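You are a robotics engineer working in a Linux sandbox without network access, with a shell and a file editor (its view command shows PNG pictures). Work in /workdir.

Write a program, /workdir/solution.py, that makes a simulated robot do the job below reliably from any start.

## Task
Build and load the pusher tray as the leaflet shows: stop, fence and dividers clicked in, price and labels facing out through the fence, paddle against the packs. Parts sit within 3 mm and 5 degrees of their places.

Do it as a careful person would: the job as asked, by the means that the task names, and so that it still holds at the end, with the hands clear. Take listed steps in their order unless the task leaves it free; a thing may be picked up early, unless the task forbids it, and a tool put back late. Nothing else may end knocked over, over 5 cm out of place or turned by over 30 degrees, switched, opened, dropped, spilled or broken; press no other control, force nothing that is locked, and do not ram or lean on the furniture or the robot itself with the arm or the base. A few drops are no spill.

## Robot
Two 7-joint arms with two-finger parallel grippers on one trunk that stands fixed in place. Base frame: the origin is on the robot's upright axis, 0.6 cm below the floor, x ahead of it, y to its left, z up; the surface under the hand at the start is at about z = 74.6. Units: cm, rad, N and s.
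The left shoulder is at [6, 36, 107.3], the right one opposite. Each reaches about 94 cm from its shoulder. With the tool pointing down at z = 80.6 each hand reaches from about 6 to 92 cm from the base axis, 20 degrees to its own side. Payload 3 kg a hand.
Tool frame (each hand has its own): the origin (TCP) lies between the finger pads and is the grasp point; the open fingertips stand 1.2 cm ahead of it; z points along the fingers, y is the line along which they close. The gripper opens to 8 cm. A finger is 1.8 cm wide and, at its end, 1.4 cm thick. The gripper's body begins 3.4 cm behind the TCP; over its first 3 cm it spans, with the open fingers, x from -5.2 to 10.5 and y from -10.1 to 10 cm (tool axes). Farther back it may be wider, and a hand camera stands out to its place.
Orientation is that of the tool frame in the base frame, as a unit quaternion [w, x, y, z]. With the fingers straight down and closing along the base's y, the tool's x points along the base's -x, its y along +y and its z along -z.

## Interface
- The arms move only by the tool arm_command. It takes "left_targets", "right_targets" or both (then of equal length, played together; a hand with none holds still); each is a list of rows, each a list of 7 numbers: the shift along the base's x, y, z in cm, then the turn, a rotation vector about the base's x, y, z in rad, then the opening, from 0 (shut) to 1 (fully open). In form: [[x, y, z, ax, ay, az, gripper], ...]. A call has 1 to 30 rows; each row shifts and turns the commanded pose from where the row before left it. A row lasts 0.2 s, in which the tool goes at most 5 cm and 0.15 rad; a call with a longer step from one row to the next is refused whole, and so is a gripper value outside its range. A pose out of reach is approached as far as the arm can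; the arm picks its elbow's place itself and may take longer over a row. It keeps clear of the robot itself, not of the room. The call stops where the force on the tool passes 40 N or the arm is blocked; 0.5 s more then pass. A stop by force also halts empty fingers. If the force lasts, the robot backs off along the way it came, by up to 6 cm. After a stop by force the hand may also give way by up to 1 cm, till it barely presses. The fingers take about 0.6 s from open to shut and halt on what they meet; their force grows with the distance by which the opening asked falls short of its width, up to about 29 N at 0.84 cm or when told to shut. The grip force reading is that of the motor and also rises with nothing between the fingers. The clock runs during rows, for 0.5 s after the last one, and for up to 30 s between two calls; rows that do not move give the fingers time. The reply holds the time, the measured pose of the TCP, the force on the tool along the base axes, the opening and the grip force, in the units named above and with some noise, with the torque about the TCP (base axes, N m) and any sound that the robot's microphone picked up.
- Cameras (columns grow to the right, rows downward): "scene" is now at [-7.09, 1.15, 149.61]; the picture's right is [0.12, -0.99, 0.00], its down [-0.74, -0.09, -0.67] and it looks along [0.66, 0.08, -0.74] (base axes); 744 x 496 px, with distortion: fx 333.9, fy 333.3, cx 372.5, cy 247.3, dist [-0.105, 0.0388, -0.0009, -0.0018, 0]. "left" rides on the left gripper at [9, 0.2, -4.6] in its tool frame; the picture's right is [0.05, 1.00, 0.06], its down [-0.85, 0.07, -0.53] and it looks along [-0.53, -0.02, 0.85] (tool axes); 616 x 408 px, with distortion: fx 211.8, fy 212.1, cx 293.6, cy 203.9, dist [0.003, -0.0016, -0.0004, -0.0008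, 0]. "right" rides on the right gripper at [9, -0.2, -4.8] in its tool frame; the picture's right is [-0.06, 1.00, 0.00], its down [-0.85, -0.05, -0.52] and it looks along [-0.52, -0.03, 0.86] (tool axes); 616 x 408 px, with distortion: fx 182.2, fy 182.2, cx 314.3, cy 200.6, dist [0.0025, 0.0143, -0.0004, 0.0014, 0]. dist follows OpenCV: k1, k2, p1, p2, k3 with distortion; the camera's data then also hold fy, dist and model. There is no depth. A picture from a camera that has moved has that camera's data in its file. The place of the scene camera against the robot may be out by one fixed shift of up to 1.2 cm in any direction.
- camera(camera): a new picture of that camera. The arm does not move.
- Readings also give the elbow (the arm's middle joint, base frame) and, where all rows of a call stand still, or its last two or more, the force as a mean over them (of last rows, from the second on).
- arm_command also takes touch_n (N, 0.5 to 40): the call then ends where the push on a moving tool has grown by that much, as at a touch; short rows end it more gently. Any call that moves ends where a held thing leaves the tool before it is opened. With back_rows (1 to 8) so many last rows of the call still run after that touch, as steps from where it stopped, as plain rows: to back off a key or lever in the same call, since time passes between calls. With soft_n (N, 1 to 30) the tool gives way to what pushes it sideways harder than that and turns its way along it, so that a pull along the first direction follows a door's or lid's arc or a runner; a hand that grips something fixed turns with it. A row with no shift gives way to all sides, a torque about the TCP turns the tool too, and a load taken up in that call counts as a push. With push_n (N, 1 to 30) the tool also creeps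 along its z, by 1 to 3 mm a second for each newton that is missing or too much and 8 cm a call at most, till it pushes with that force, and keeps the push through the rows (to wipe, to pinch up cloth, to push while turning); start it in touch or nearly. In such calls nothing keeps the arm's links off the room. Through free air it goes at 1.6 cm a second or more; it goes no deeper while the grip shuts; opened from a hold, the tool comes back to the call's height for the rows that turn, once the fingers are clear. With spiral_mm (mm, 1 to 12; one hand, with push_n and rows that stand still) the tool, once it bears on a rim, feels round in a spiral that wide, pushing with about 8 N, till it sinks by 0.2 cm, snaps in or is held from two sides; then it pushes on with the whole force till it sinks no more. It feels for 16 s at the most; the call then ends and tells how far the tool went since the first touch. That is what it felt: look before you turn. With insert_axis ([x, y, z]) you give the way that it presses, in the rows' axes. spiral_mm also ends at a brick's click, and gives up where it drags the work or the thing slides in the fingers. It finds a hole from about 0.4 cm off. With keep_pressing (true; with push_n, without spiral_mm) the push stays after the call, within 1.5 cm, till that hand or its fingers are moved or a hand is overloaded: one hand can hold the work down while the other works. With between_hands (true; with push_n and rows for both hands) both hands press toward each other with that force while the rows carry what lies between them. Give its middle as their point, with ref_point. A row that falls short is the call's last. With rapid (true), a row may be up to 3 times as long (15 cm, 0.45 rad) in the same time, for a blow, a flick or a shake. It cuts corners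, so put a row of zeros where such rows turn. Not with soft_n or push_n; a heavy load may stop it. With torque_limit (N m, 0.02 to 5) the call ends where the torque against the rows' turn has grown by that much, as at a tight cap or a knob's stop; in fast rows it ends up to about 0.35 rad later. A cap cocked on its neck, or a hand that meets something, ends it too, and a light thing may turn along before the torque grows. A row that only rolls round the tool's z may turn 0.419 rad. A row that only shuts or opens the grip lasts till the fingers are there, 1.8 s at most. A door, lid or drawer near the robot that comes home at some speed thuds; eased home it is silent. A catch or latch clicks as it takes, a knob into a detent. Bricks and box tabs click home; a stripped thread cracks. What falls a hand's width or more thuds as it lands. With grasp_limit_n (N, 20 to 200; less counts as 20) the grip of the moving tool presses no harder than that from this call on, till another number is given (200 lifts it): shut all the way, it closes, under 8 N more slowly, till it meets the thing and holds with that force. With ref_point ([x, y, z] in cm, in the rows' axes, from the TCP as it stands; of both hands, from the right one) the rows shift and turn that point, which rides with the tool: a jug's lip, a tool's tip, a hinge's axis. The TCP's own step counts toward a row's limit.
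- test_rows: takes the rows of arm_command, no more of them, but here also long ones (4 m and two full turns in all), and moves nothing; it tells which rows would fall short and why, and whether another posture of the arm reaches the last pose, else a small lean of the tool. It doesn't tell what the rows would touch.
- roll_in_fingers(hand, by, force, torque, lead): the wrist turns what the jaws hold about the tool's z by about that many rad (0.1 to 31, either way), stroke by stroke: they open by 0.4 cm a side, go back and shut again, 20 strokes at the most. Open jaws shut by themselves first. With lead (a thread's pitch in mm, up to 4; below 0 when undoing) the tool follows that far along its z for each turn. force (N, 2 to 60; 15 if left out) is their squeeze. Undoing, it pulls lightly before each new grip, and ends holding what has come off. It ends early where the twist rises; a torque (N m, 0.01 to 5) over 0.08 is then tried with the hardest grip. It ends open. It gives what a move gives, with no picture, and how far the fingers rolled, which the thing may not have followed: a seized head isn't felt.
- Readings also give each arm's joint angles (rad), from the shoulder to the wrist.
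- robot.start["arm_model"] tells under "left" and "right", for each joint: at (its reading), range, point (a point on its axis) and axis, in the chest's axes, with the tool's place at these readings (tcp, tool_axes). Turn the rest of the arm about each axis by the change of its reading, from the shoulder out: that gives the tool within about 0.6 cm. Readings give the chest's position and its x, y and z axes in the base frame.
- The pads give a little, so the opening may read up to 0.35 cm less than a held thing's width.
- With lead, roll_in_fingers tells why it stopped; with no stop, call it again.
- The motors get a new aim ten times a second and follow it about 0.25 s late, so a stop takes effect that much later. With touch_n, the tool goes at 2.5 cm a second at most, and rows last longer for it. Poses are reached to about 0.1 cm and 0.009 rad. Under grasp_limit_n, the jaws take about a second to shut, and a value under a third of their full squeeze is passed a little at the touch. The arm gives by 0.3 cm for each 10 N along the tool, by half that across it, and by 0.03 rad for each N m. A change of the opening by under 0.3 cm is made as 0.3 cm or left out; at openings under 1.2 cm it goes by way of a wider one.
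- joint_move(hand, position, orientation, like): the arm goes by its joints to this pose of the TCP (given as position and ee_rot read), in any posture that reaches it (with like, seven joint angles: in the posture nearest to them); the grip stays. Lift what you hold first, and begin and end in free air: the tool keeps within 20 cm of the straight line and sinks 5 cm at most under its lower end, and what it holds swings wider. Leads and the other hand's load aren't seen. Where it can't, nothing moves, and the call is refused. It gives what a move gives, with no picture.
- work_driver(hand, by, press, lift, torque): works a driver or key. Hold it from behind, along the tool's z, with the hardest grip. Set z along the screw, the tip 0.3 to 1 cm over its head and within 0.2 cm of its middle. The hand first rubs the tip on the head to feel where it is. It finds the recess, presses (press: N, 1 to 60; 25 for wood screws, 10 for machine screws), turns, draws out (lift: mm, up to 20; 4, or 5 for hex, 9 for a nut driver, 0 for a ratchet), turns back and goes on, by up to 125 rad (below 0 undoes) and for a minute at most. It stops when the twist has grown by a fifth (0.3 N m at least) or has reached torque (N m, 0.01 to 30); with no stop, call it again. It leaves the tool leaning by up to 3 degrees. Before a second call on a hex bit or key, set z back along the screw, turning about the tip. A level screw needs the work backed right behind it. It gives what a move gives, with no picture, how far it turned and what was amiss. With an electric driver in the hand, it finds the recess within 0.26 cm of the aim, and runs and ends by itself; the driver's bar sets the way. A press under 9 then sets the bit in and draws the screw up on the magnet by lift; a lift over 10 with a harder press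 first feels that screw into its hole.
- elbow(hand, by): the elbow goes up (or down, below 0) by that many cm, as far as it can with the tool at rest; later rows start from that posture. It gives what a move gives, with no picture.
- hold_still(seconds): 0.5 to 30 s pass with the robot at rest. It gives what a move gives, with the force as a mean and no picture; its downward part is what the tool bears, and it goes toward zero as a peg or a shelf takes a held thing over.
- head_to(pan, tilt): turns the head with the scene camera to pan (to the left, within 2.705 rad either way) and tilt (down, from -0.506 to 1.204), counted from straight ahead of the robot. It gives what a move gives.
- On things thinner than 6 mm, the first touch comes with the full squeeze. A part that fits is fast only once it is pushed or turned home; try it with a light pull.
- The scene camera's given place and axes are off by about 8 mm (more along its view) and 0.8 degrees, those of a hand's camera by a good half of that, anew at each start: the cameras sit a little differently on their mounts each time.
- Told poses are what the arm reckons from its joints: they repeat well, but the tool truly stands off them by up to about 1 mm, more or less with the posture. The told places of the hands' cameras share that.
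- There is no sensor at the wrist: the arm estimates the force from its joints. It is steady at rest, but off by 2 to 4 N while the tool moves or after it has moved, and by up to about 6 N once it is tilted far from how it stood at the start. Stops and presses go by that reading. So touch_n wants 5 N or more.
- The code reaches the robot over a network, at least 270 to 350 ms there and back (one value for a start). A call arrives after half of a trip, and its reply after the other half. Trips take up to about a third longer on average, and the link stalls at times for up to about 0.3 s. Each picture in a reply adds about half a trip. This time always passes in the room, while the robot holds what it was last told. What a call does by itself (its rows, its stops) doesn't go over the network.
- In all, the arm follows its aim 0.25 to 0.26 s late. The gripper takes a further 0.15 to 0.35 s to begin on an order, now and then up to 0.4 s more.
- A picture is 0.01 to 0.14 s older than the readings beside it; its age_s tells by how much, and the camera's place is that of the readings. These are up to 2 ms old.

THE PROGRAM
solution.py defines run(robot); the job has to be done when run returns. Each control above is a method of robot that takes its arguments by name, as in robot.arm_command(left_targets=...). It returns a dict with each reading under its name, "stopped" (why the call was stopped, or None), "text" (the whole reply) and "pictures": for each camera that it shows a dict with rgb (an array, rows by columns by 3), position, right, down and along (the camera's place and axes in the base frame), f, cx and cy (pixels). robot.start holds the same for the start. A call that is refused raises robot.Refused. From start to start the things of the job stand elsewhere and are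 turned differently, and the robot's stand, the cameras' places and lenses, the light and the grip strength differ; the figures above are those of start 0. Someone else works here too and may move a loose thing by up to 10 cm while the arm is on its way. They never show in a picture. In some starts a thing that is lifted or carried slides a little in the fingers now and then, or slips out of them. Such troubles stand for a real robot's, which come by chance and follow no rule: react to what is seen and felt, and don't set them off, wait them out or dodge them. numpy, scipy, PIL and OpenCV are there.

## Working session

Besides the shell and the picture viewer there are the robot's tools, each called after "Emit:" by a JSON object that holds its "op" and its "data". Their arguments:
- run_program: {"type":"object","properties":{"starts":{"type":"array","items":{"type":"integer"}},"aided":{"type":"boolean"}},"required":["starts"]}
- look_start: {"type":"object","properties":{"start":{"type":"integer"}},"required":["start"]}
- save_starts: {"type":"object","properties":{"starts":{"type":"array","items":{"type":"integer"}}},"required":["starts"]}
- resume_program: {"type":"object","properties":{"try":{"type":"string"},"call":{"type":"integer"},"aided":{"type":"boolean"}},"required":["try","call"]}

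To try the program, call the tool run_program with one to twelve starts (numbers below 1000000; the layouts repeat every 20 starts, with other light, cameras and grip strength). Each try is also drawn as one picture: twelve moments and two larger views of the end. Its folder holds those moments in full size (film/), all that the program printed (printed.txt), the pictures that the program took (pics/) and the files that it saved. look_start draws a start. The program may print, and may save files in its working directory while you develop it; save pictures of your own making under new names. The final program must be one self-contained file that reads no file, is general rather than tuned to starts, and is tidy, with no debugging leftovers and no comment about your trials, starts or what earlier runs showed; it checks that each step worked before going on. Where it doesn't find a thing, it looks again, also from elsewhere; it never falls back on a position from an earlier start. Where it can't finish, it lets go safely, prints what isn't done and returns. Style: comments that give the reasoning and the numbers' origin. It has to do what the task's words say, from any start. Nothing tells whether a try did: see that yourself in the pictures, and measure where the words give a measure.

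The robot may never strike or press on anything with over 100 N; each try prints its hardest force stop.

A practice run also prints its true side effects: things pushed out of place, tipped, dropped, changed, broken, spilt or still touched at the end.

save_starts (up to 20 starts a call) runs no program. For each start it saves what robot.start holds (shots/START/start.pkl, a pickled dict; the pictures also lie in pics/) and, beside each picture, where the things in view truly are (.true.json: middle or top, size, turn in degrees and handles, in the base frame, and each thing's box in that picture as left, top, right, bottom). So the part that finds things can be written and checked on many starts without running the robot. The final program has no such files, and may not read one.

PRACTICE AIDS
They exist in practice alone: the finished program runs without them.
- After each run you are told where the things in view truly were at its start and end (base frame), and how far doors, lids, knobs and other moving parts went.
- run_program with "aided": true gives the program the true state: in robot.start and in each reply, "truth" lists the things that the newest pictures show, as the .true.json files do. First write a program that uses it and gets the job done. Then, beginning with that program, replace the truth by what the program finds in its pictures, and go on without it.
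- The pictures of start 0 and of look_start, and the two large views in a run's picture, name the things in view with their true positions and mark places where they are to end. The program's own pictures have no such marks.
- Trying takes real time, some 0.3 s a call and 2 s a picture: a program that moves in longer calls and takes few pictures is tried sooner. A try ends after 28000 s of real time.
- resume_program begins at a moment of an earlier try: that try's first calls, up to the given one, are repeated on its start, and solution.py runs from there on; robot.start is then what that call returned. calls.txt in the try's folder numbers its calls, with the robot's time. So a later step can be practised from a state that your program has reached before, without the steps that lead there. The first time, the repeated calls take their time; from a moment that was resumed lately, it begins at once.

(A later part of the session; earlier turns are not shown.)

```bash
cd /workdir && cat src/h_hands.py
```

```text
# ---------------------------------------------------------------------------------------------
# Handling: taking, carrying, setting down and pressing
# ---------------------------------------------------------------------------------------------

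GENTLE, FIRM = 20, 200      # limits of the grip's force: the least there is, and none
OVER = 2.5          # a load is looked at this far above the highest thing that it is to pass
PROUD = 0.42        # till it is pressed, a part stands up to 0.3 above its socket's floor; on the rim, 0.6


class Hands:
    def __init__(self, room, eyes):
        self.room, self.eyes = room, eyes
        self.misses = collections.Counter()     # how often each part has not gone into its seat
        self.false_alarms = collections.defaultdict(list)   # from where each thing seemed gone, and was not

    def clear_above(self, tool, least=4):
        """The tool pose raised till the whole hand is above anything that may stand on the table."""
        centres, radii = hand_balls(tool, OPEN)
        return up(max(self.room.table + TALLEST + 0.5 - (centres[..., 2] - radii).min(), least), tool)

    def back_off(self):
        """After a mishap: note what has slipped out, and lift the hands off whatever they are near."""
        room = self.room
        for arm in room.arms:
            if arm.load and not arm.holding():
                room.lost.append(arm.load)
                arm.load = None
            if not arm.load and arm.width < OPEN - 0.5:
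                arm.set_opening(min(arm.width + 1.5, OPEN))
            if arm.pose[2, 3] < room.table + 2 * TALLEST and room.passing_gaps(arm, [arm.pose], arm.joints)[0] < 1:
                arm.feel(up(3.5, arm.aim), step=0.4, force=12)

    def opening_for(self, tool, thing, width, spare):
        """The widest opening, up to so much more than the thing's width, that its neighbours allow."""
        openings = np.minimum(width + np.linspace(spare, SLACK, 5), OPEN)
        gaps = self.room.gaps_to([t for t in self.room.things if t is not thing], *hand_balls([tool] * 5, openings))
        return openings[np.argmax(gaps >= min(0.4, gaps[-1] - 0.01))]

    def still_there(self, arm, thing):
        """Look whether the thing and its neighbours are as planned; find them again if they are not."""
        view, planned = self.eyes.picture(arm), thing.pose
        lost = [other for other in self.eyes.strayed(view) if other is not thing.carrier]
        # From some sides a thing's edges hardly show; then its colour has to do.
        if not self.eyes.confirm(thing, [view]) and agreement(thing, [view], self.room.besides(thing)) < 0.6:
            lost.append(thing)
        lost = {other: other.pose for other in lost
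                if all(np.linalg.norm(view.eye - eye) > 5 for eye in self.false_alarms[other])}
        distance, angle = thing.off(planned)
        if not lost and distance < 1 and angle < 12 * DEG:
            return True
        self.room.lost += lost
        arm.go(self.clear_above(arm.aim), pace=0.5)
        self.eyes.find_lost()
        for other, before in lost.items():
            if other.off(before)[0] < 1:
                self.false_alarms[other].append(view.eye)
        return False

    def grip(self, thing, move):
        """Shut the fingers on the thing. Tells whether it was still where the move was planned for."""
        room, arm, held = self.room, move.arm, self.room.holder(thing)
        # The hand comes in as steeply as its pads allow, from where the fingertips are 1 cm clear of the thing.
        closing = move.grasp[:3, 1]
        back = unit(thing.pose[2, :3] - closing * (thing.pose[2, :3] @ closing))
        near = pose(back * max(((thing.body.corners - move.grasp[:3, 3]) @ back).max() + FINGERTIP + 1, 2)) @ move.grasp
        if not held:
            room.park(room.other(arm))
        arm.opening = OPEN
        room.bring(arm, self.clear_above(thing.pose @ near, 1.5), [thing.pose @ move.grasp])
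        if not held and not self.still_there(arm, thing):
            return False
        touched = False
        if apart(arm.aim, thing.pose @ near)[0] > 2:
            touched = arm.feel(thing.pose @ near, step=0.5, force=8)
            if not touched and not self.still_there(arm, thing):
                return False
        tool = thing.pose @ move.grasp
        if not touched:
            arm.opening = self.opening_for(tool, thing, move.width, 2.4)
            arm.go(thing.pose @ near, pace=0.3)
            lying = thing.kind is DIVIDER and move.width > 1    # it is so low that the fingers need all the depth there is
            if arm.feel(arm.aim_for(up(-0.5 * lying, tool)), step=0.25):
                touched = arm.pose[2, 3] > tool[2, 3] + 0.35 + 0.3 * lying
                arm.go(up(0.1, arm.aim))
        if not touched:
            if move.width < 0.7:        # a thin thing is met with the full squeeze, so the jaws get no run-up
                arm.set_opening(1.2)
            arm.set_opening(0, grasp_limit_n=GENTLE if thing.kind is PACK else FIRM)
        note("grip", thing, None, touched, arm.width, move.width, *step_between(tool, arm.pose)[:3])  # DEV
        taper = PACK_TAPER * (thing.kind is PACK)
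        if touched or not max(move.width - taper - 0.45, move.width / 3) < arm.width < move.width + 0.2:
            arm.shunned.append(tool)
            room.lost += [] if held else [thing]
            raise Trouble(f"the fingers missed the {thing.kind.name}")
        if taper and (arm.width < move.width - taper / 2) != (move.grasp[2, 3] < thing.body.middle[2]):
            thing.pose = thing.pose @ shift(z=thing.body.high[2]) @ turn(np.pi * Y)     # its ends look much alike
            raise Trouble("by its width, the pack lies the other way up")
        # The jaws have centred and squared the thing between them.
        arm.hold = pose((inverse(arm.pose) @ tool)[:3, 3] * [1, 0, 1]) @ move.hold
        arm.load, arm.gripped, thing.base = thing, arm.width, None
        return True

    def fetch(self, thing, goals, lift=3.5):
        """Get the thing into a hand that can take it to a goal; goals() gives them and their drawbacks."""
        room = self.room
        for _ in range(10):
            held = room.holder(thing)
            move = plan(room, thing, *goals(), room.movable_for(thing))
            if not move:
                if not held and thing.kind is not CARD:
                    self.nudge(thing)
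                raise Trouble(f"there is no way to take the {thing.kind.name} to its place as it lies")
            note("plan", thing, None, plan.cost[0], move.arm.side, move.final, len(move.blockers))  # DEV
            in_the_way = [arm.load for arm in room.arms if arm.load not in (None, thing)] + move.blockers
            if in_the_way:
                self.set_aside(in_the_way[0])
                continue
            if not held:
                if not self.grip(thing, move):
                    continue
                move.arm.go(up(lift, move.arm.aim), pace=0.2)
                move.arm.check_load()
            if move.final:
                return move
            (self.hand_over if move.taker else self.set_down)(move)
        raise Trouble(f"could not get hold of the {thing.kind.name}")

    def set_aside(self, thing):
        def goals():
            places = self.room.resting_places(thing)
            return places, [self.room.crowding(thing, T) + 2 * DETOUR * (1 - T[2, 2]) for T in places]     # best upright

        self.set_down(self.fetch(thing, goals))

    def get_rid_of_load(self, arm):
        """Leave the load on a free spot, or failing that on whatever is under it."""
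        try:
            self.set_aside(arm.load)
        except Trouble:
            if arm.load:
                arm.feel(up(self.room.table - arm.aim[2, 3], arm.aim), step=0.3)
                self.release(arm, arm.load.pose)

    def tool_for(self, arm, place, short=0.2):
        """The tool pose that puts the load at that place, or little short of it, however it now sits in the fingers."""
        tool, grasp = place @ inverse(arm.hold), Grasps([(inverse(arm.hold), arm.width - SLACK / 2, 0)])
        costs = grasp_costs(self.room, arm.load, grasp, [up(short, place)])
        if np.isinf(costs[0, self.room.arms.index(arm), 0]) or apart(arm.pose, tool)[1] > 25 * DEG:
            raise Trouble(f"the {arm.load.kind.name} does not sit in the fingers as planned")
        return tool

    def set_down(self, move):
        room, arm, thing = self.room, move.arm, move.arm.load
        tool = move.place @ inverse(arm.hold)
        room.bring(arm, up(OVER, tool), [tool])
        self.eyes.measure_load(arm, self.eyes.views_at_hand(arm, arm.load), with_track=False)
        tool = self.tool_for(arm, move.place, short=1.5)
        room.make_way(arm, [tool])
        arm.go(up(OVER - 0.5, tool), pace=0.3)
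        if not arm.feel(up(0.5, tool), step=0.3):
            arm.feel(arm.aim_for(up(-1.5, tool)))
        note("down", thing, None, arm.pose[2, 3] - tool[2, 3])  # DEV
        if arm.pose[2, 3] > tool[2, 3] + 1.5:
            arm.shunned.append(tool)
            raise Trouble(f"something lies where the {thing.kind.name} was to be set down")
        self.release(arm, move.place)

    def hand_over(self, move):
        arm, thing = move.arm, move.arm.load
        self.room.bring(arm, move.place @ inverse(arm.hold))
        if not self.eyes.measure_load(arm, self.eyes.views_at_hand(arm, arm.load), with_track=False):
            arm.shunned.append(arm.pose)
            raise Trouble(f"the {thing.kind.name} is not to be made out in the fingers")
        self.grip(thing, move.taker)
        arm.load = None
        arm.set_opening(OPEN)
        arm.go(arm.aim @ shift(z=-7), pace=0.3)

    def release(self, arm, place, base=None):
        """Let go of the load, which then lies at that place, and take the hand up."""
        arm.check_load()
        thing, arm.load = arm.load, None
        thing.base = base
        self.room.move(thing, place)
        arm.set_opening(self.opening_for(arm.pose, thing, arm.width, 1.6))
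        self.lift_off(arm)

    def lift_off(self, arm):
        arm.go(up(2, arm.aim), pace=0.15)
        self.room.make_way(arm, [self.clear_above(arm.aim)])
        arm.go(self.clear_above(arm.aim), pace=0.5)

    def hold_over(self, arm, base, seat, depth):
        """Bring the load above its seat in the base, and measure both with both hands' cameras."""
        room, eyes, watcher = self.room, self.eyes, self.room.other(arm)
        for _ in range(3):
            tool = base.pose @ seat @ inverse(arm.hold)
            room.bring(arm, up(depth + OVER, tool), [up(depth, tool)])
            views = eyes.views_at_hand(arm, arm.load)
            if not eyes.confirm(room.track, views):
                eyes.search(room.track, eyes.area(room.track.middle, 14, 14, 1), views)
            elif not eyes.measure_load(arm, views, with_track=True):
                watcher.shunned.append(watcher.pose)
            elif np.linalg.norm((base.pose @ seat @ inverse(arm.hold) - tool)[:2, 3]) < 3:
                if base is not room.track:
                    eyes.confirm(base, views)
                return
        raise Trouble(f"the {arm.load.kind.name} is not to be made out in the fingers")

    def lower_into(self, arm, place, depth, across):
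        """Lower the load, by feel, that deep between its guides to its place.

        If it has landed on their rim more than once, it is tried a little aside along across, its own axis.
        """
        load = arm.load
        aside = (0, 0, 0.12, -0.12, 0.24, -0.24)[self.misses[load] % 6]
        tool = pose(aside * place[:3, :3] @ across) @ self.tool_for(arm, place)
        self.room.make_way(arm, [up(depth, tool), up(depth / 2, tool), tool])
        arm.go(up(depth + OVER - 0.5, tool), pace=0.3)

        def height():
            arm.check_load()
            return arm.pose[2, 3] - tool[2, 3]

        touched = arm.feel(arm.aim_for(up(depth + 0.5, tool)), step=0.4)
        if not touched:
            arm.settle(up(depth + 0.5, tool))
            touched = depth > 1.5 and (arm.feel(arm.aim_for(up(depth - 0.7, tool)))
                                       or arm.feel(arm.aim_for(up(0.5, tool)), step=0.35))
        touched = touched or arm.feel(arm.aim_for(up(-0.8, tool)))
        note("lower", load, None, aside, *step_between(tool, arm.pose)[:3], touched)  # DEV
        if PROUD < height() < depth + 0.35:     # any higher, it must have slid down in the fingers
            self.wiggle(arm)
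            arm.feel(up(-height() - 0.5, arm.aim))
            note("wiggled", load, None, *step_between(tool, arm.pose)[:3])  # DEV
        if height() > PROUD or height() < -0.35 and self.misses[load] < 2:
            self.misses[load] += 1
            arm.go(up(max(depth + 0.6 - height(), 0.5), arm.aim), pace=0.15)
            raise Trouble(f"the {load.kind.name} does not go into its seat")

    def wiggle(self, arm):
        """Friction can hold a part on the bevel of its seat: circle and twist by a millimetre, under about 3 N."""
        about, twist = pose(arm.load.middle), 0.12 / arm.load.body.radius
        start = up(-0.12, arm.aim)
        arm.go(*[shift(0.12 * np.cos(a), 0.12 * np.sin(a)) @ about @ turn(twist * np.sin(1.5 * a) * Z) @ inverse(about) @ start
                 for a in np.arange(0, 720, 45) * DEG], start)

    def reach(self, thing, options):
        """Choose where the shut fingertips go, from options (their poses in a frame, that frame's path, drawback).

        Gives the arm, and the tool's poses along the path.
        """
        room, choices, loose = self.room, [], self.room.movable_for(thing)
        moving_too = [t for t in room.things if t.base is thing or thing.kind is PADDLE and t.kind is PACK and t.base]
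        for grasps, path, drawback in options:
            costs = drawback + sum(grasp_costs(room, thing, grasps, places, movable, slant=0.7).max(axis=0, initial=0)
                                   for places, movable in ((path[:1], loose), (path[1:], loose + moving_too)))
            costs += [[np.dot(apart(arm.pose, path[0] @ T), (0.002, 0.1)) for T in grasps.tools] for arm in room.arms]
            arm, grasp = np.unravel_index(costs.argmin(), costs.shape)
            choices.append((costs.min(), room.arms[arm], [T @ grasps.tools[grasp] for T in path]))
        cost, arm, tools = min(choices, key=lambda choice: choice[0], default=[np.inf] * 3)
        note("reach", thing, None, cost)  # DEV
        if np.isinf(cost):
            raise Trouble(f"no hand can get at the {thing.kind.name}")
        for pack in loose:
            if room.gaps_to([pack], *hand_balls(tools, SLACK)).min() < BRUSHING:
                self.set_aside(pack)
        return arm, tools

    def touch(self, arm, tools):
        """Set the shut fingertips down at the first of these tool poses. Tells how much too high they met something."""
        arm.opening = 0
        self.room.bring(arm, up(OVER, tools[0]), tools)
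        if not arm.feel(arm.aim_for(up(0.5, tools[0])), step=0.4):
            arm.feel(arm.aim_for(up(-0.8, tools[0])))
        note("touch", None, None, *step_between(tools[0], arm.pose)[:3])  # DEV
        return arm.pose[2, 3] - tools[0][2, 3]

    def push_paddle(self, paddle, to):
        """Push the paddle along the rail to that x. Gives the arm, and its pose at the paddle in the track's frame."""
        room, eyes, track = self.room, self.eyes, self.room.track
        side = np.sign(room.along(paddle) - to)
        point = ON_PLATE if side < 0 else ON_SPRING if any(t.base is paddle for t in room.things) else ON_CUP
        path = [paddle.pose, track.pose @ shift(to, 0, SLAB_TOP * track.scale)]
        arm, tools = self.reach(paddle, [(Grasps(pushes_on(paddle, point)), path, 0)])
        arm.opening = 0
        room.bring(arm, self.clear_above(tools[0]), tools)
        if not eyes.confirm(paddle, eyes.views_at_hand(arm, paddle)):
            room.lost.append(paddle)
        tool = paddle.pose @ inverse(path[0]) @ tools[0]
        room.make_way(arm, [up(5, tool), *tools])
        if room.lost or apart(tool, tools[0])[0] > 1 or arm.feel(arm.aim_for(tool), step=0.4):
            arm.shunned.append(tool)
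            raise Trouble("the paddle is not where it was")
        slack = RUN_UP
        # The track is so light that a paddle that sticks would take it along unfelt: each stroke is checked by eye.
        for most in (2.5, 4, 4, 4, 4, 4):
            left = side * (room.along(paddle) - to)
            if left < 0.06:
                break
            stroke, before = min(left - 0.3 * (left > 0.6) - 0.3 * slack, most), arm.pose
            arm.feel(arm.aim_for(pose(-side * (slack + stroke) * track.pose[:3, 0]) @ before), min(stroke / 4, 0.25) + 0.05, 12)
            expected = paddle.moved(pose(step_between(before, arm.pose)[:3] + side * slack * track.pose[:3, 0]) @ paddle.pose)
            views = eyes.views_at_hand(arm, paddle) if room.other(arm).parked() else [eyes.picture(a) for a in room.arms]
            eyes.confirm(track, views)
            room.slide(paddle, room.along(expected))
            seen, slack = eyes.confirm(paddle, views), 0
            note("pushed", paddle, None, stroke, side * (room.along(paddle) - to), *arm.force)  # DEV
            if not seen or side * (room.along(paddle) - to) > left - stroke + 1:
                room.lost.append(paddle)
                break
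        bearing = shift(-side * slack) @ inverse(track.pose) @ arm.pose
        arm.go(pose(side * (RUN_UP - slack) * track.pose[:3, 0]) @ arm.aim, pace=0.1)
        self.lift_off(arm)
        if room.lost:
            raise Trouble("the paddle does not slide along the rail")
        return arm, bearing

    def push_on(self, arm, tool, stroke):
        """Go back to the tool pose at which a push ended, and push on by that stroke."""
        start = pose(-RUN_UP * unit(stroke)) @ tool
        arm.opening = 0
        self.room.bring(arm, self.clear_above(start), [start])
        if arm.feel(arm.aim_for(start), step=0.4):
            raise Trouble("the fingertips do not get behind the paddle")
        arm.settle(start)
        arm.feel(arm.aim_for(pose(stroke) @ tool), 0.15, 12)
        arm.go(arm.aim_for(start), pace=0.1)
        self.lift_off(arm)

    def nudge(self, thing):
        """Tip up a thing that the fingers can't get round, or drag it into the open."""
        self.room.lost.append(thing)
        arm, tools = self.reach(thing, nudges(self.room, thing))
        self.touch(arm, tools)
        arm.go(*[up(-0.3, stepped(arm.aim, step_between(tools[0], T))) for T in tools], pace=0.15)     # with about 8 N
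        note("nudged", thing, None, *apart(tools[0], tools[-1]), *arm.force)  # DEV
        arm.go(arm.aim @ shift(z=-3), pace=0.2)
        arm.go(self.clear_above(arm.aim), pace=0.5)

    def press(self, thing, point, clicked):
        """Press on a point of the thing's top, harder and harder till clicked()."""
        arm, tools = self.reach(thing, [(presses_on(pose(point)), [thing.pose], 0)])
        height, tool = self.touch(arm, tools), arm.aim
        if abs(height) < 0.45:
            # The arm gives about 1 cm for 28 N, so each step adds some 6 N; the robot stops at 40 N.
            for _ in range(7):
                if clicked() or arm.force[2] > 32 or arm.go(up(-0.22, arm.aim)):
                    break
        note("pressed", thing, None, clicked(), *arm.force, *step_between(tool, arm.pose)[:3])  # DEV
        arm.go(up(1, tool), pace=0.15)
        arm.go(self.clear_above(tool), pace=0.5)
```

```bash
cd /workdir && cat src/g_eyes.py
```

```text
# ---------------------------------------------------------------------------------------------
# Looking: where to hold the cameras, and keeping the room's things up to date
# ---------------------------------------------------------------------------------------------

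FOUND = 0.5         # the least merit of a thing that is really there
SUPPORTED = 0.4     # the least edge support of a thing that is where it was expected
ROUGHLY = spread((2, 2, 0), (0, 0, 0.2), 0.07)
FROM_AFAR = 12, 8, 5, 3, 2, 2       # reaches for a fit that may begin a centimetre or so off
TRACK_FREEDOM = spread((0.3, 0.3, 0.01), (0.0003, 0.0003, 0.03))
# How much a part can shift and turn where it sits, along its own axes.
PLAY = {PADDLE: ((0.5, 0.05, 0.02), (0.002, 0.002, 0.01)), SPRING: (0.1, 0.01),
        CARD: ((0.1, 0.05, 0.005), (0.02, 0.005, 0.01)), PACK: ((0.3, 0.3, 0.03), (0.005, 0.005, 0.05))}


class Eyes:
    def __init__(self, robot, room):
        self.robot, self.room = robot, room
        pictures = robot.start["pictures"]
        self.cameras = {name: Camera(name, picture) for name, picture in pictures.items()}
        self.mounts = {arm: inverse(arm.pose) @ told_pose(pictures[arm.name]) for arm in room.arms}

    def picture(self, arm=None):
        """A view from that arm's camera, or from the scene camera."""
        name = arm.name if arm else "scene"
        picture = self.robot.camera(camera=name)["pictures"][name]
        balls = [a.balls(a.pose, a.joints, a.width) for a in self.room.arms]
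        return View(self.cameras[name], picture, [(centres[0], radii) for centres, radii in balls],
                    self.area(self.room.footing.mean(axis=0) - 4 * X, 23, 42, 2).reshape(-1, 3))

    def area(self, middle, half_x, half_y, step=0.6):
        return grid((*middle[:2], self.room.table), half_x, half_y, step)

    def look(self, arm, points, bearings, elevation, distance, unlike=()):
        """A view of the points, as nearly as can be along one of the bearings, that steep and from that far.

        It is taken from another side than the views given as unlike.
        """
        room, points = self.room, np.reshape(points, (-1, 3))
        bearing, steep, extra, nod = np.reshape(np.meshgrid(
            bearings[0] + np.arange(0, 360, 18) * DEG, np.arange(elevation % 12 + 18, 90, 12) * DEG,
            (0, 6, 13, 22), (0, 20 * DEG)), (4, -1))
        level = np.c_[np.cos(bearing), np.sin(bearing), 0 * bearing]
        sight, along = [level * np.cos(a)[:, None] - np.outer(np.sin(a), Z) for a in (steep, steep + nod)]
        eyes = np.tile(np.eye(4), (len(level), 1, 1))
        eyes[:, :3] = np.stack([np.cross(Z, level), np.cross(along, np.cross(Z, level)), along,
                                points.mean(axis=0) - sight * (distance + extra)[:, None]], axis=2)
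        tools = eyes @ inverse(self.mounts[arm])
        joints, strain = arm.postures(tools)
        off_bearing = np.arccos(np.cos(np.subtract.outer(bearing, bearings)).max(axis=1))
        costs = 2 * strain + off_bearing / (25 * DEG) + abs(steep / DEG - elevation) / 14 + extra / 8 + nod
        for T in arm.shunned:
            costs += 3 * (np.linalg.norm((tools - T)[:, :3, 3], axis=1) < 6)
        for view in unlike:
            costs += 8 * ramp(np.linalg.norm(sight - unit(points.mean(axis=0) - view.eye), axis=1), 0.9, 0.3)
        choices = []
        for number in np.argsort(costs):
            if np.isinf(costs[number]) or len(choices) > 5 and costs[number] > sorted(choices)[5][0]:
                break
            if room.passing_gaps(arm, tools[[number]], joints[[number]])[0] > 2.5:
                hidden = self.hidden(points, eyes[number], arm.balls(tools[number], joints[number], OPEN), arm)
                choices.append((costs[number] + 8 * hidden.mean(), number))
        if not arm.load:
            arm.opening = OPEN
        for _, number in sorted(choices)[:6]:
            if room.travel(arm, tools[number]):
                return self.picture(arm)
        return None

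    def hidden(self, points, eye, own_balls, arm):
        """Which points a camera at that pose would not see for the arms or the things."""
        other, place = self.room.other(arm), eye[:3, 3]
        rays, far = unit(points - place), np.linalg.norm(points - place, axis=1)
        hidden = np.zeros(len(points), bool)
        for centres, radii in (own_balls, other.balls(other.pose, other.joints, other.width)):
            ahead = rays @ (centres[0] - place).T
            across = ((centres[0] - place) ** 2).sum(axis=1) - ahead ** 2
            hidden |= ((across < radii ** 2) & (ahead > 2.5) & (ahead < far[:, None])).any(axis=1)
        for thing in self.room.things:
            if thing.gap(points).min() > 0.05:      # not the one that is being looked at
                back = inverse(thing.pose)
                hidden |= thing.body.hides(carry(back, place), carry(back, points), 0)
        return hidden

    def sweep(self, arm, sights):
        """Views for rows of (point, bearing outward from the shoulder's, elevation, distance), in degrees."""
        self.room.park(self.room.other(arm))
        views = []
        for point, bearing, elevation, distance in sights:
            out = point - arm.shoulder
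            views.append(self.look(arm, point, [np.arctan2(out[1], out[0]) + bearing * DEG * arm.side], elevation, distance))
        return [view for view in views if view]

    def nearer_arm(self, point):
        return min(self.room.arms, key=lambda arm: np.linalg.norm(point - arm.shoulder))

    def views_round(self, thing):
        return self.sweep(self.nearer_arm(thing.middle), [(thing.middle, bearing, 55, 22) for bearing in (-50, 10, 70)])

    def views_of_table(self, round_):
        """Four views by each hand, of the table before the track and beside it; other ones in each round."""
        middle, views = self.room.track.middle, []
        for arm in self.room.arms:
            views += self.sweep(arm, [(middle + (x, y * arm.side, 2), bearing - 35 * round_, elevation, 36 + 4 * round_)
                                      for x, y, bearing, elevation in
                                      ((-17, 6, 20, 78), (14, 30, 0, 65), (0, 32, 50, 60), (-12, 30, 0, 75))])
        return views

    # The first look round

    def find_track_and_leaflet(self):
        """Both are large enough for the scene camera, which tells the hands where they may go."""
        room = self.room
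        for head in (None, (0, 0.95), (0.35, 0.85), (-0.35, 0.85)):
            if head:
                self.robot.head_to(pan=head[0], tilt=head[1])
            scene = [self.picture()]
            found = find(Thing(TRACK, 1, np.eye(4)), TRACK.rests[:1], self.area(60 * X, 32, 45, 1), scene, [], ROUGHLY)
            if found and found[0].merit > 0.7 * FOUND:
                room.things = found[:1]
                room.footing = box((-28, 45), 45, (0,)) + room.track.pose[:3, 3]
                if self.find_leaflet(room.track.middle + box((26,), (-15, 0, 15), (0,)), scene):
                    return
        raise Trouble("the track and the leaflet behind it are not to be seen")

    def find_leaflet(self, spots, views):
        """Seek the leaflet, which has a size of its own, near these spots. Tells whether it was found."""
        room, track = self.room, self.room.things[:1]
        pages = [page.moved(T) for page in [Thing(LEAFLET, scale, np.eye(4)) for scale in (0.97, 1.02, 1.07)]
                 for spot in spots for T in guesses(page, ONE_WAY, (*spot[:2], room.table), views, track, 1)]
        found = ranked(measure(page, views, track, ROUGHLY, FROM_AFAR) for page in pages)
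        # Its three columns of drawings are much alike, so a match may be one column off.
        found += [measure(page.moved(page.pose @ shift(y=y * page.scale)), views, track, ROUGHLY, FROM_AFAR)
                  for page in found[:2] for y in (-13, 0, 13)]
        found = [page for page in ranked(found) if page.merit > FOUND and not room.clashes(page, track)]
        note("search", found[0] if found else None, found[0] if found else None)  # DEV
        room.things[1:] = found[:1] or room.things[1:]
        return bool(found)

    def calibrate(self, round_):
        """Views from all sides give the track's pose and size, the table's height and how the cameras sit."""
        room, close = self.room, []
        track, leaflet = room.things[0], room.things[1:]
        for arm in room.arms:
            close += self.sweep(arm, [(track.middle, bearing + 15 * round_, elevation, distance) for bearing, elevation,
                                      distance in ((-55, 60, 29), (0, 45, 34), (10, 80, 25), (75, 58, 29))])
        views = close + self.views_of_table(0)
        cameras = [self.cameras[arm.name] for arm in room.arms]
        freedom = spread((3, 3, 1.5), (0.001, 0.001, 0.1), 0.07)
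        for guess in find(track, TRACK.rests[:1], self.area(track.middle, 14, 14, 1), close, [], ROUGHLY)[:1] + [track]:
            guess = guess.moved(guess.pose)
            fit({guess: freedom}, close, leaflet, (24, 16, 10, 6, 4), cameras)
            # Only the rail tells the track's front from its rear.
            guess = ranked(measure(guess.moved(guess.pose @ way), close, []) for way in TWO_WAYS)[0]
            fit({guess: freedom}, close, leaflet, (4, 3, 2), cameras)
            # Only views from farther off tell a small track from cameras that sit farther back.
            fit({guess: freedom}, views, leaflet, (7, 5, 4, 3, 3, 2, 2, 2), cameras)
            note("calibrate", track, guess, guess.scale)  # DEV
            if guess.support > 0.6 and len(close) > 5:
                track.resize(guess.scale)
                track.pose = pose(guess.pose[:3, 3]) @ turn(np.arctan2(guess.pose[1, 0], guess.pose[0, 0]) * Z)
                room.table = room.footing[:, 2] = track.pose[2, 3]
                return views
            for owner in [*cameras, *views]:
                owner.error = np.eye(4)
        raise Trouble("the track could not be measured")

    def find_parts(self, views):
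        """Find the loose parts, the plainest first, so that each is out of the way of the next search."""
        room = self.room
        missing = [Thing(kind, room.track.scale, np.eye(4)) for kind in
                   (DIVIDER, DIVIDER, PADDLE, STOP, SPRING_HOLDER, CARD_HOLDER, PACK, PACK, PACK, FENCE)]
        for round_ in range(3):
            views = self.views_of_table(round_) if round_ else views
            found = []
            for thing in missing:
                if self.search(thing, self.area(room.track.middle, 34, 56), views):
                    room.things.append(thing)
                    found.append(thing)
            for thing in found:     # once more, now that it is known what hides what
                self.search(thing, self.area(thing.middle, 1.2, 1.2), views)
                missing.remove(thing)
            if not missing:
                break
        for kind, holder_kind, seat in ((SPRING, SPRING_HOLDER, SPRING_IN_HOLDER), (CARD, CARD_HOLDER, CARD_IN_HOLDER)):
            for holder in room.of_kind(holder_kind):
                room.things.append(Thing(kind, holder.scale, holder.pose @ holder.sized(seat)))
                room.things[-1].base = holder
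        if missing:
            raise Trouble("not found: " + ", ".join(thing.kind.name for thing in missing))
        room.footing = np.vstack([carry(thing.pose, thing.body.corners) for thing in room.things])
        room.footing[:, 2], room.unseen = room.table, 0

    # Looking again

    def search(self, thing, area, views, fallen=False, least=FOUND):
        """Seek a thing in an area of the table. Tells whether it was found, with at least that merit.

        Mostly it lies on its usual face; else on another; and if it fell, maybe on or against other things.
        """
        room, rests = self.room, thing.kind.rests
        usual = rests[int(thing.kind in (FENCE, STOP))]
        others = room.besides(thing)
        found = find(thing, [usual], area, views, others)
        if thing.kind is not TRACK and (fallen or not found or found[0].merit < 0.6):
            for rest in rests:
                for candidate in find(thing, [rest], area, views, others) if rest is not usual else ():
                    candidate.merit -= 0 if fallen else 0.1
                    found.append(candidate)
        if fallen and thing.kind is not TRACK:
            raised = [candidate for rest in rests for candidate in find(thing, [rest], area + LOW * Z, views, others)]
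            for candidate in ranked(found)[:5] + ranked(raised)[:3]:
                for start in (candidate, tumbled(candidate, views, others)):
                    tilted = measure(start, views, others, ANYHOW)
                    tilted.merit -= 0.03 if room.propped(tilted, others) else 0.2   # a freer fit is always a little better
                    found.append(tilted)
        for candidate in found:     # what fell may have gone into a socket, which the shapes leave out
            candidate.merit -= room.clashes(candidate, others) * (0.08 if fallen else 1)
            candidate.merit += 0.02 * fallen * candidate.pose[2, :3] @ thing.pose[2, :3]     # in doubt, the same side is up
        best = next((candidate for candidate in ranked(found) if candidate.support > 0.3), None)    # colour alone deceives
        note("search", thing, best)  # DEV
        if not best or best.merit < least:
            return False
        thing.base = None
        room.move(thing, best.pose)
        return True

    def confirm(self, thing, views):
        """Whether the views show the thing about where it was; if so, its pose is brought up to date."""
        # A part in the tray is measured against the track; a holder need not show as well as what it holds.
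        if not views or thing.base and not self.confirm(thing.base, views) and thing.carrier is self.room.track:
            return False
        if thing.kind is TRACK:
            freedom = TRACK_FREEDOM
        elif thing.base:
            freedom = spread(*PLAY.get(thing.kind, (0.1, 0.01)), frame=thing.pose)
        else:
            freedom = ON_TABLE
        # A pack's label, tub and flange have edges some millimetres apart, on any of which a fit can catch.
        offsets = [(0, 0)] + [(0.5, 0), (-0.5, 0), (0, 0.35), (0, -0.35)] * (thing.kind is PACK)
        others, reaches = [t for t in self.room.things if t is not thing], (6, 4, 3, 2) if thing.base else (10, 6, 4, 3, 2)
        seen = ranked(measure(thing.moved(thing.pose @ shift(*by)), views, others, freedom, reaches) for by in offsets)[0]
        if thing.kind is TRACK and seen.support < 0.76:     # its long edges also fit if it has slid along itself
            slid = ranked(measure(seen.moved(seen.pose @ shift(x)), views, self.room.besides(thing))
                          for x in np.arange(-9, 9.1, 1.5))[0]
            seen = slid if slid.merit > seen.merit + 0.04 and apart(slid.pose, seen.pose)[0] > 0.3 else seen
        note("confirm", thing, seen, seen.merit, facing(seen, views, self.room.besides(thing)))  # DEV
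        if seen.support < SUPPORTED or thing.kind is SPRING and thing.base and covering(seen, views, self.room.besides(thing)) < 0:
            return False
        self.room.move(thing, seen.pose)
        return True

    def strayed(self, view):
        """The loose things that this view should show well, and does not."""
        room = self.room
        for thing in room.things:
            if not thing.base and thing.kind not in (LEAFLET, TRACK, SPRING, CARD) and not room.holder(thing):
                others, points = room.besides(thing), carry(thing.pose, thing.look.points[::4])
                clear = sample(view.uncovered(others, thing.kind.colour), view.project(points)).mean()
                if clear > 0.8 and unit(view.eye - thing.middle)[2] > 0.45:
                    if agreement(thing, [view], others) < 0.25:
                        note("STRAYED", thing, None, agreement(thing, [view], others))  # DEV
                        yield thing

    def locate(self, thing):
        """Find a thing that is not where it was: first from close above that place, then on the whole table.

        Gives the views in which it was found.
        """
        around = np.r_[thing.middle[:2], self.room.table + 2]
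        for round_ in range(4):
            if round_ < 2:
                views = self.sweep(self.nearer_arm(around), [(around, bearing + 40 * round_, elevation, 28) for bearing, elevation
                                                             in ((-60, 50), (0, 85), (0, 42), (60, 50))])
                area = self.area(around, 18, 18)
            else:
                views, area = self.views_of_table(round_ - 2), self.area(self.room.track.middle, 34, 56)
            if not views:
                continue
            if thing.base:
                near, carrier = best_views(thing.middle, views), thing.carrier
                if (self.confirm(carrier, near) or self.search(carrier, area, views)) and self.confirm(thing, near):
                    return views
            # Of the spring's colour there is only its hub to see.
            if self.search(thing, area, views, fallen=True, least=FOUND - 0.08 * (thing.kind is SPRING) - 0.02 * round_):
                return views
            if self.search_nests(thing, views):
                return views
        raise Trouble(f"the {thing.kind.name} is nowhere to be seen")

    def search_nests(self, thing, views):
        """Tells whether the spring or the card has fallen into its holder or its seat, where little of it shows."""
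        room = self.room
        nests = {SPRING: [(SPRING_HOLDER, SPRING_IN_HOLDER), (PADDLE, SPRING_IN_PADDLE)],
                 CARD: [(CARD_HOLDER, CARD_IN_HOLDER), (TRACK, CARD_SEAT)]}
        for (kind, seat), way in itertools.product(nests.get(thing.kind, ()), TWO_WAYS):
            base = room.of_kind(kind)[0]
            guess = thing.moved(base.pose @ thing.sized(seat) @ way)
            guess.base, near, others = base, best_views(guess.middle, views), room.besides(thing)
            fit({guess: spread(*PLAY[thing.kind], frame=guess.pose)}, near or views, others)
            note("nest", thing, guess, (covering if thing.kind is SPRING else facing)(guess, near, others))  # DEV
            if guess.support > SUPPORTED and (covering(guess, near, others) > 0 if thing.kind is SPRING
                                              else agreement(guess, near, others) > 0.4):
                thing.pose, thing.base = guess.pose, base
                return True
        return False

    def find_lost(self):
        """Find what has gone astray, and see whether it has shoved its neighbours."""
        room, done = self.room, []
        while room.lost:
            thing = room.lost[-1]
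            views = self.locate(thing)
            done.append(thing)
            for other in room.besides(thing):
                loose = not other.base and not room.holder(other) and other.kind is not LEAFLET
                if loose and other not in done and other.gap(thing.middle) < thing.body.radius + 5:
                    if not self.confirm(other, views):
                        room.lost.append(other)
            room.lost = [other for other in room.lost if other not in done]

    def read_card(self, card):
        """Look at one of the card's faces, to see which is the printed one. Tells whether the card is there."""
        arm = self.nearer_arm(card.middle)
        self.room.park(self.room.other(arm))
        bearings = np.arctan2(card.pose[1, 1], card.pose[0, 1]) + np.array([0, np.pi])
        for _ in range(3):
            view = self.look(arm, carry(card.pose, card.look.points[::6]), bearings, 40, 18)
            if not view or not self.confirm(card, [view]):
                return False
            if facing(card, [view], self.room.besides(card)) > 0.2:
                break
            arm.shunned.append(arm.pose)
        return True

    def watch(self, arm, thing, unlike=()):
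        """A hand's own camera sees a flat part edge on; so the other hand looks at its face, if it can."""
        bearings = np.arctan2(arm.pose[1, 1], arm.pose[0, 1]) + np.array([25, -25, 155, -155]) * DEG
        points = carry(thing.pose, thing.look.points[::max(1, len(thing.look.points) // 30)])
        view = self.look(self.room.other(arm), points, bearings, 35, 22, unlike)
        if arm.load:
            arm.check_load()
        return [view] if view else []

    def views_at_hand(self, arm, thing):
        return self.watch(arm, thing) + [self.picture(arm)]

    def fit_load(self, arm, start, give, views, with_track=False):
        """Copies of the load and the track, fitted to the views; the load may slide by about give from its start."""
        load, track = arm.load.moved(start), self.room.track.moved(self.room.track.pose)
        turning = give / 4 * (load.kind is not SPRING)      # it is round, so that its turn neither shows nor matters
        slip = spread((give, 0.05, give), (0.015, turning, 0.015), frame=arm.pose)
        slip[:3, 3:6] = np.cross(slip[3:6, 3:6].T, (start - arm.pose)[:3, 3]).T     # it turns about the pads
        others = [t for t in self.room.things[1:] if t is not arm.load]
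        fit({load: slip, track: TRACK_FREEDOM} if with_track else {load: slip}, views, others, (7, 4, 3, 2, 2))
        return load, track

    def likeliest_slide(self, arm, unmoved, views):
        """A copy of the load where it best fits the views if it has slid away from the unmoved pose."""
        load = arm.load
        turned = [arm.pose @ turn(angle * (load.kind is not SPRING) * Y) @ arm.hold for angle in np.arange(-15, 16) * 6 * DEG]
        # Its colour finds it from far off; its edges, from within half a centimetre.
        offsets = lattice(3, 0, 3) @ arm.pose[:3, :3].T
        scores = match(load, turned, offsets, views, [t for t in self.room.things if t is not load])
        number, offset = np.unravel_index(scores.argmax(), scores.shape)
        starts = [pose(offsets[offset]) @ turned[number]]
        starts += [pose(arm.pose[:3, :3] @ (0.9 * x, 0, 0.9 * z)) @ T for x in range(-5, 6) for z in range(-5, 6)
                   for T in (turned[15:16] if (x + z) % 2 or max(abs(x), abs(z)) > 2 else turned[13:18:2])]
        fits = [self.fit_load(arm, T, 0.45, views)[0] for T in [load.pose, *filter(arm.could_hold, starts)]]
        for slid in fits:       # long slides are rare, and upward ones rarer
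            distance, angle = slid.off(unmoved.pose)
            doubt = 0.01 * distance + np.clip(0.15 * (slid.middle - unmoved.middle)[2], 0, 0.1)
            slid.merit = slid.support - doubt if distance > 0.35 or angle > 5 * DEG else 0
        return ranked(fits)[0]

    def measure_load(self, arm, views, with_track):
        """See how the load sits in the fingers, in which it may have slid. Tells whether it was seen.

        While that is in doubt, views from other sides are added. The track is measured in the same
        views, so that errors of the cameras' poses cancel.
        """
        room, load = self.room, arm.load
        for count in range(1, 4):
            unmoved = self.fit_load(arm, load.pose, 0.15, views)[0]
            slid = self.likeliest_slide(arm, unmoved, views)
            lead = unmoved.support + 0.06 / count - slid.merit        # most loads don't slide
            seen = unmoved if lead > 0 else slid
            note("weigh", load, seen, unmoved.support, slid.support, len(views))  # DEV
            if count == 3 or seen.support > 0.52 and (lead > 0.1 or lead < -0.1 and count > 1):
                break
            views += [new for new in self.watch(arm, load, views) if all(apart(new.pose, old.pose)[0] > 2 for old in views)]
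        seen, track = self.fit_load(arm, seen.pose, 0.15, views, with_track)
        note("load", load, seen, unmoved.support, track.support if with_track else 0)  # DEV
        if seen.support < SUPPORTED or with_track and track.support < SUPPORTED:
            return False
        if load.kind is CARD and facing(seen, views, room.besides(load)) < -0.2:
            seen.pose = seen.pose @ CARD.mark.flip
        arm.hold = inverse(arm.pose) @ seen.pose
        room.move(load, seen.pose)
        room.move(room.track, track.pose)
        return True
```

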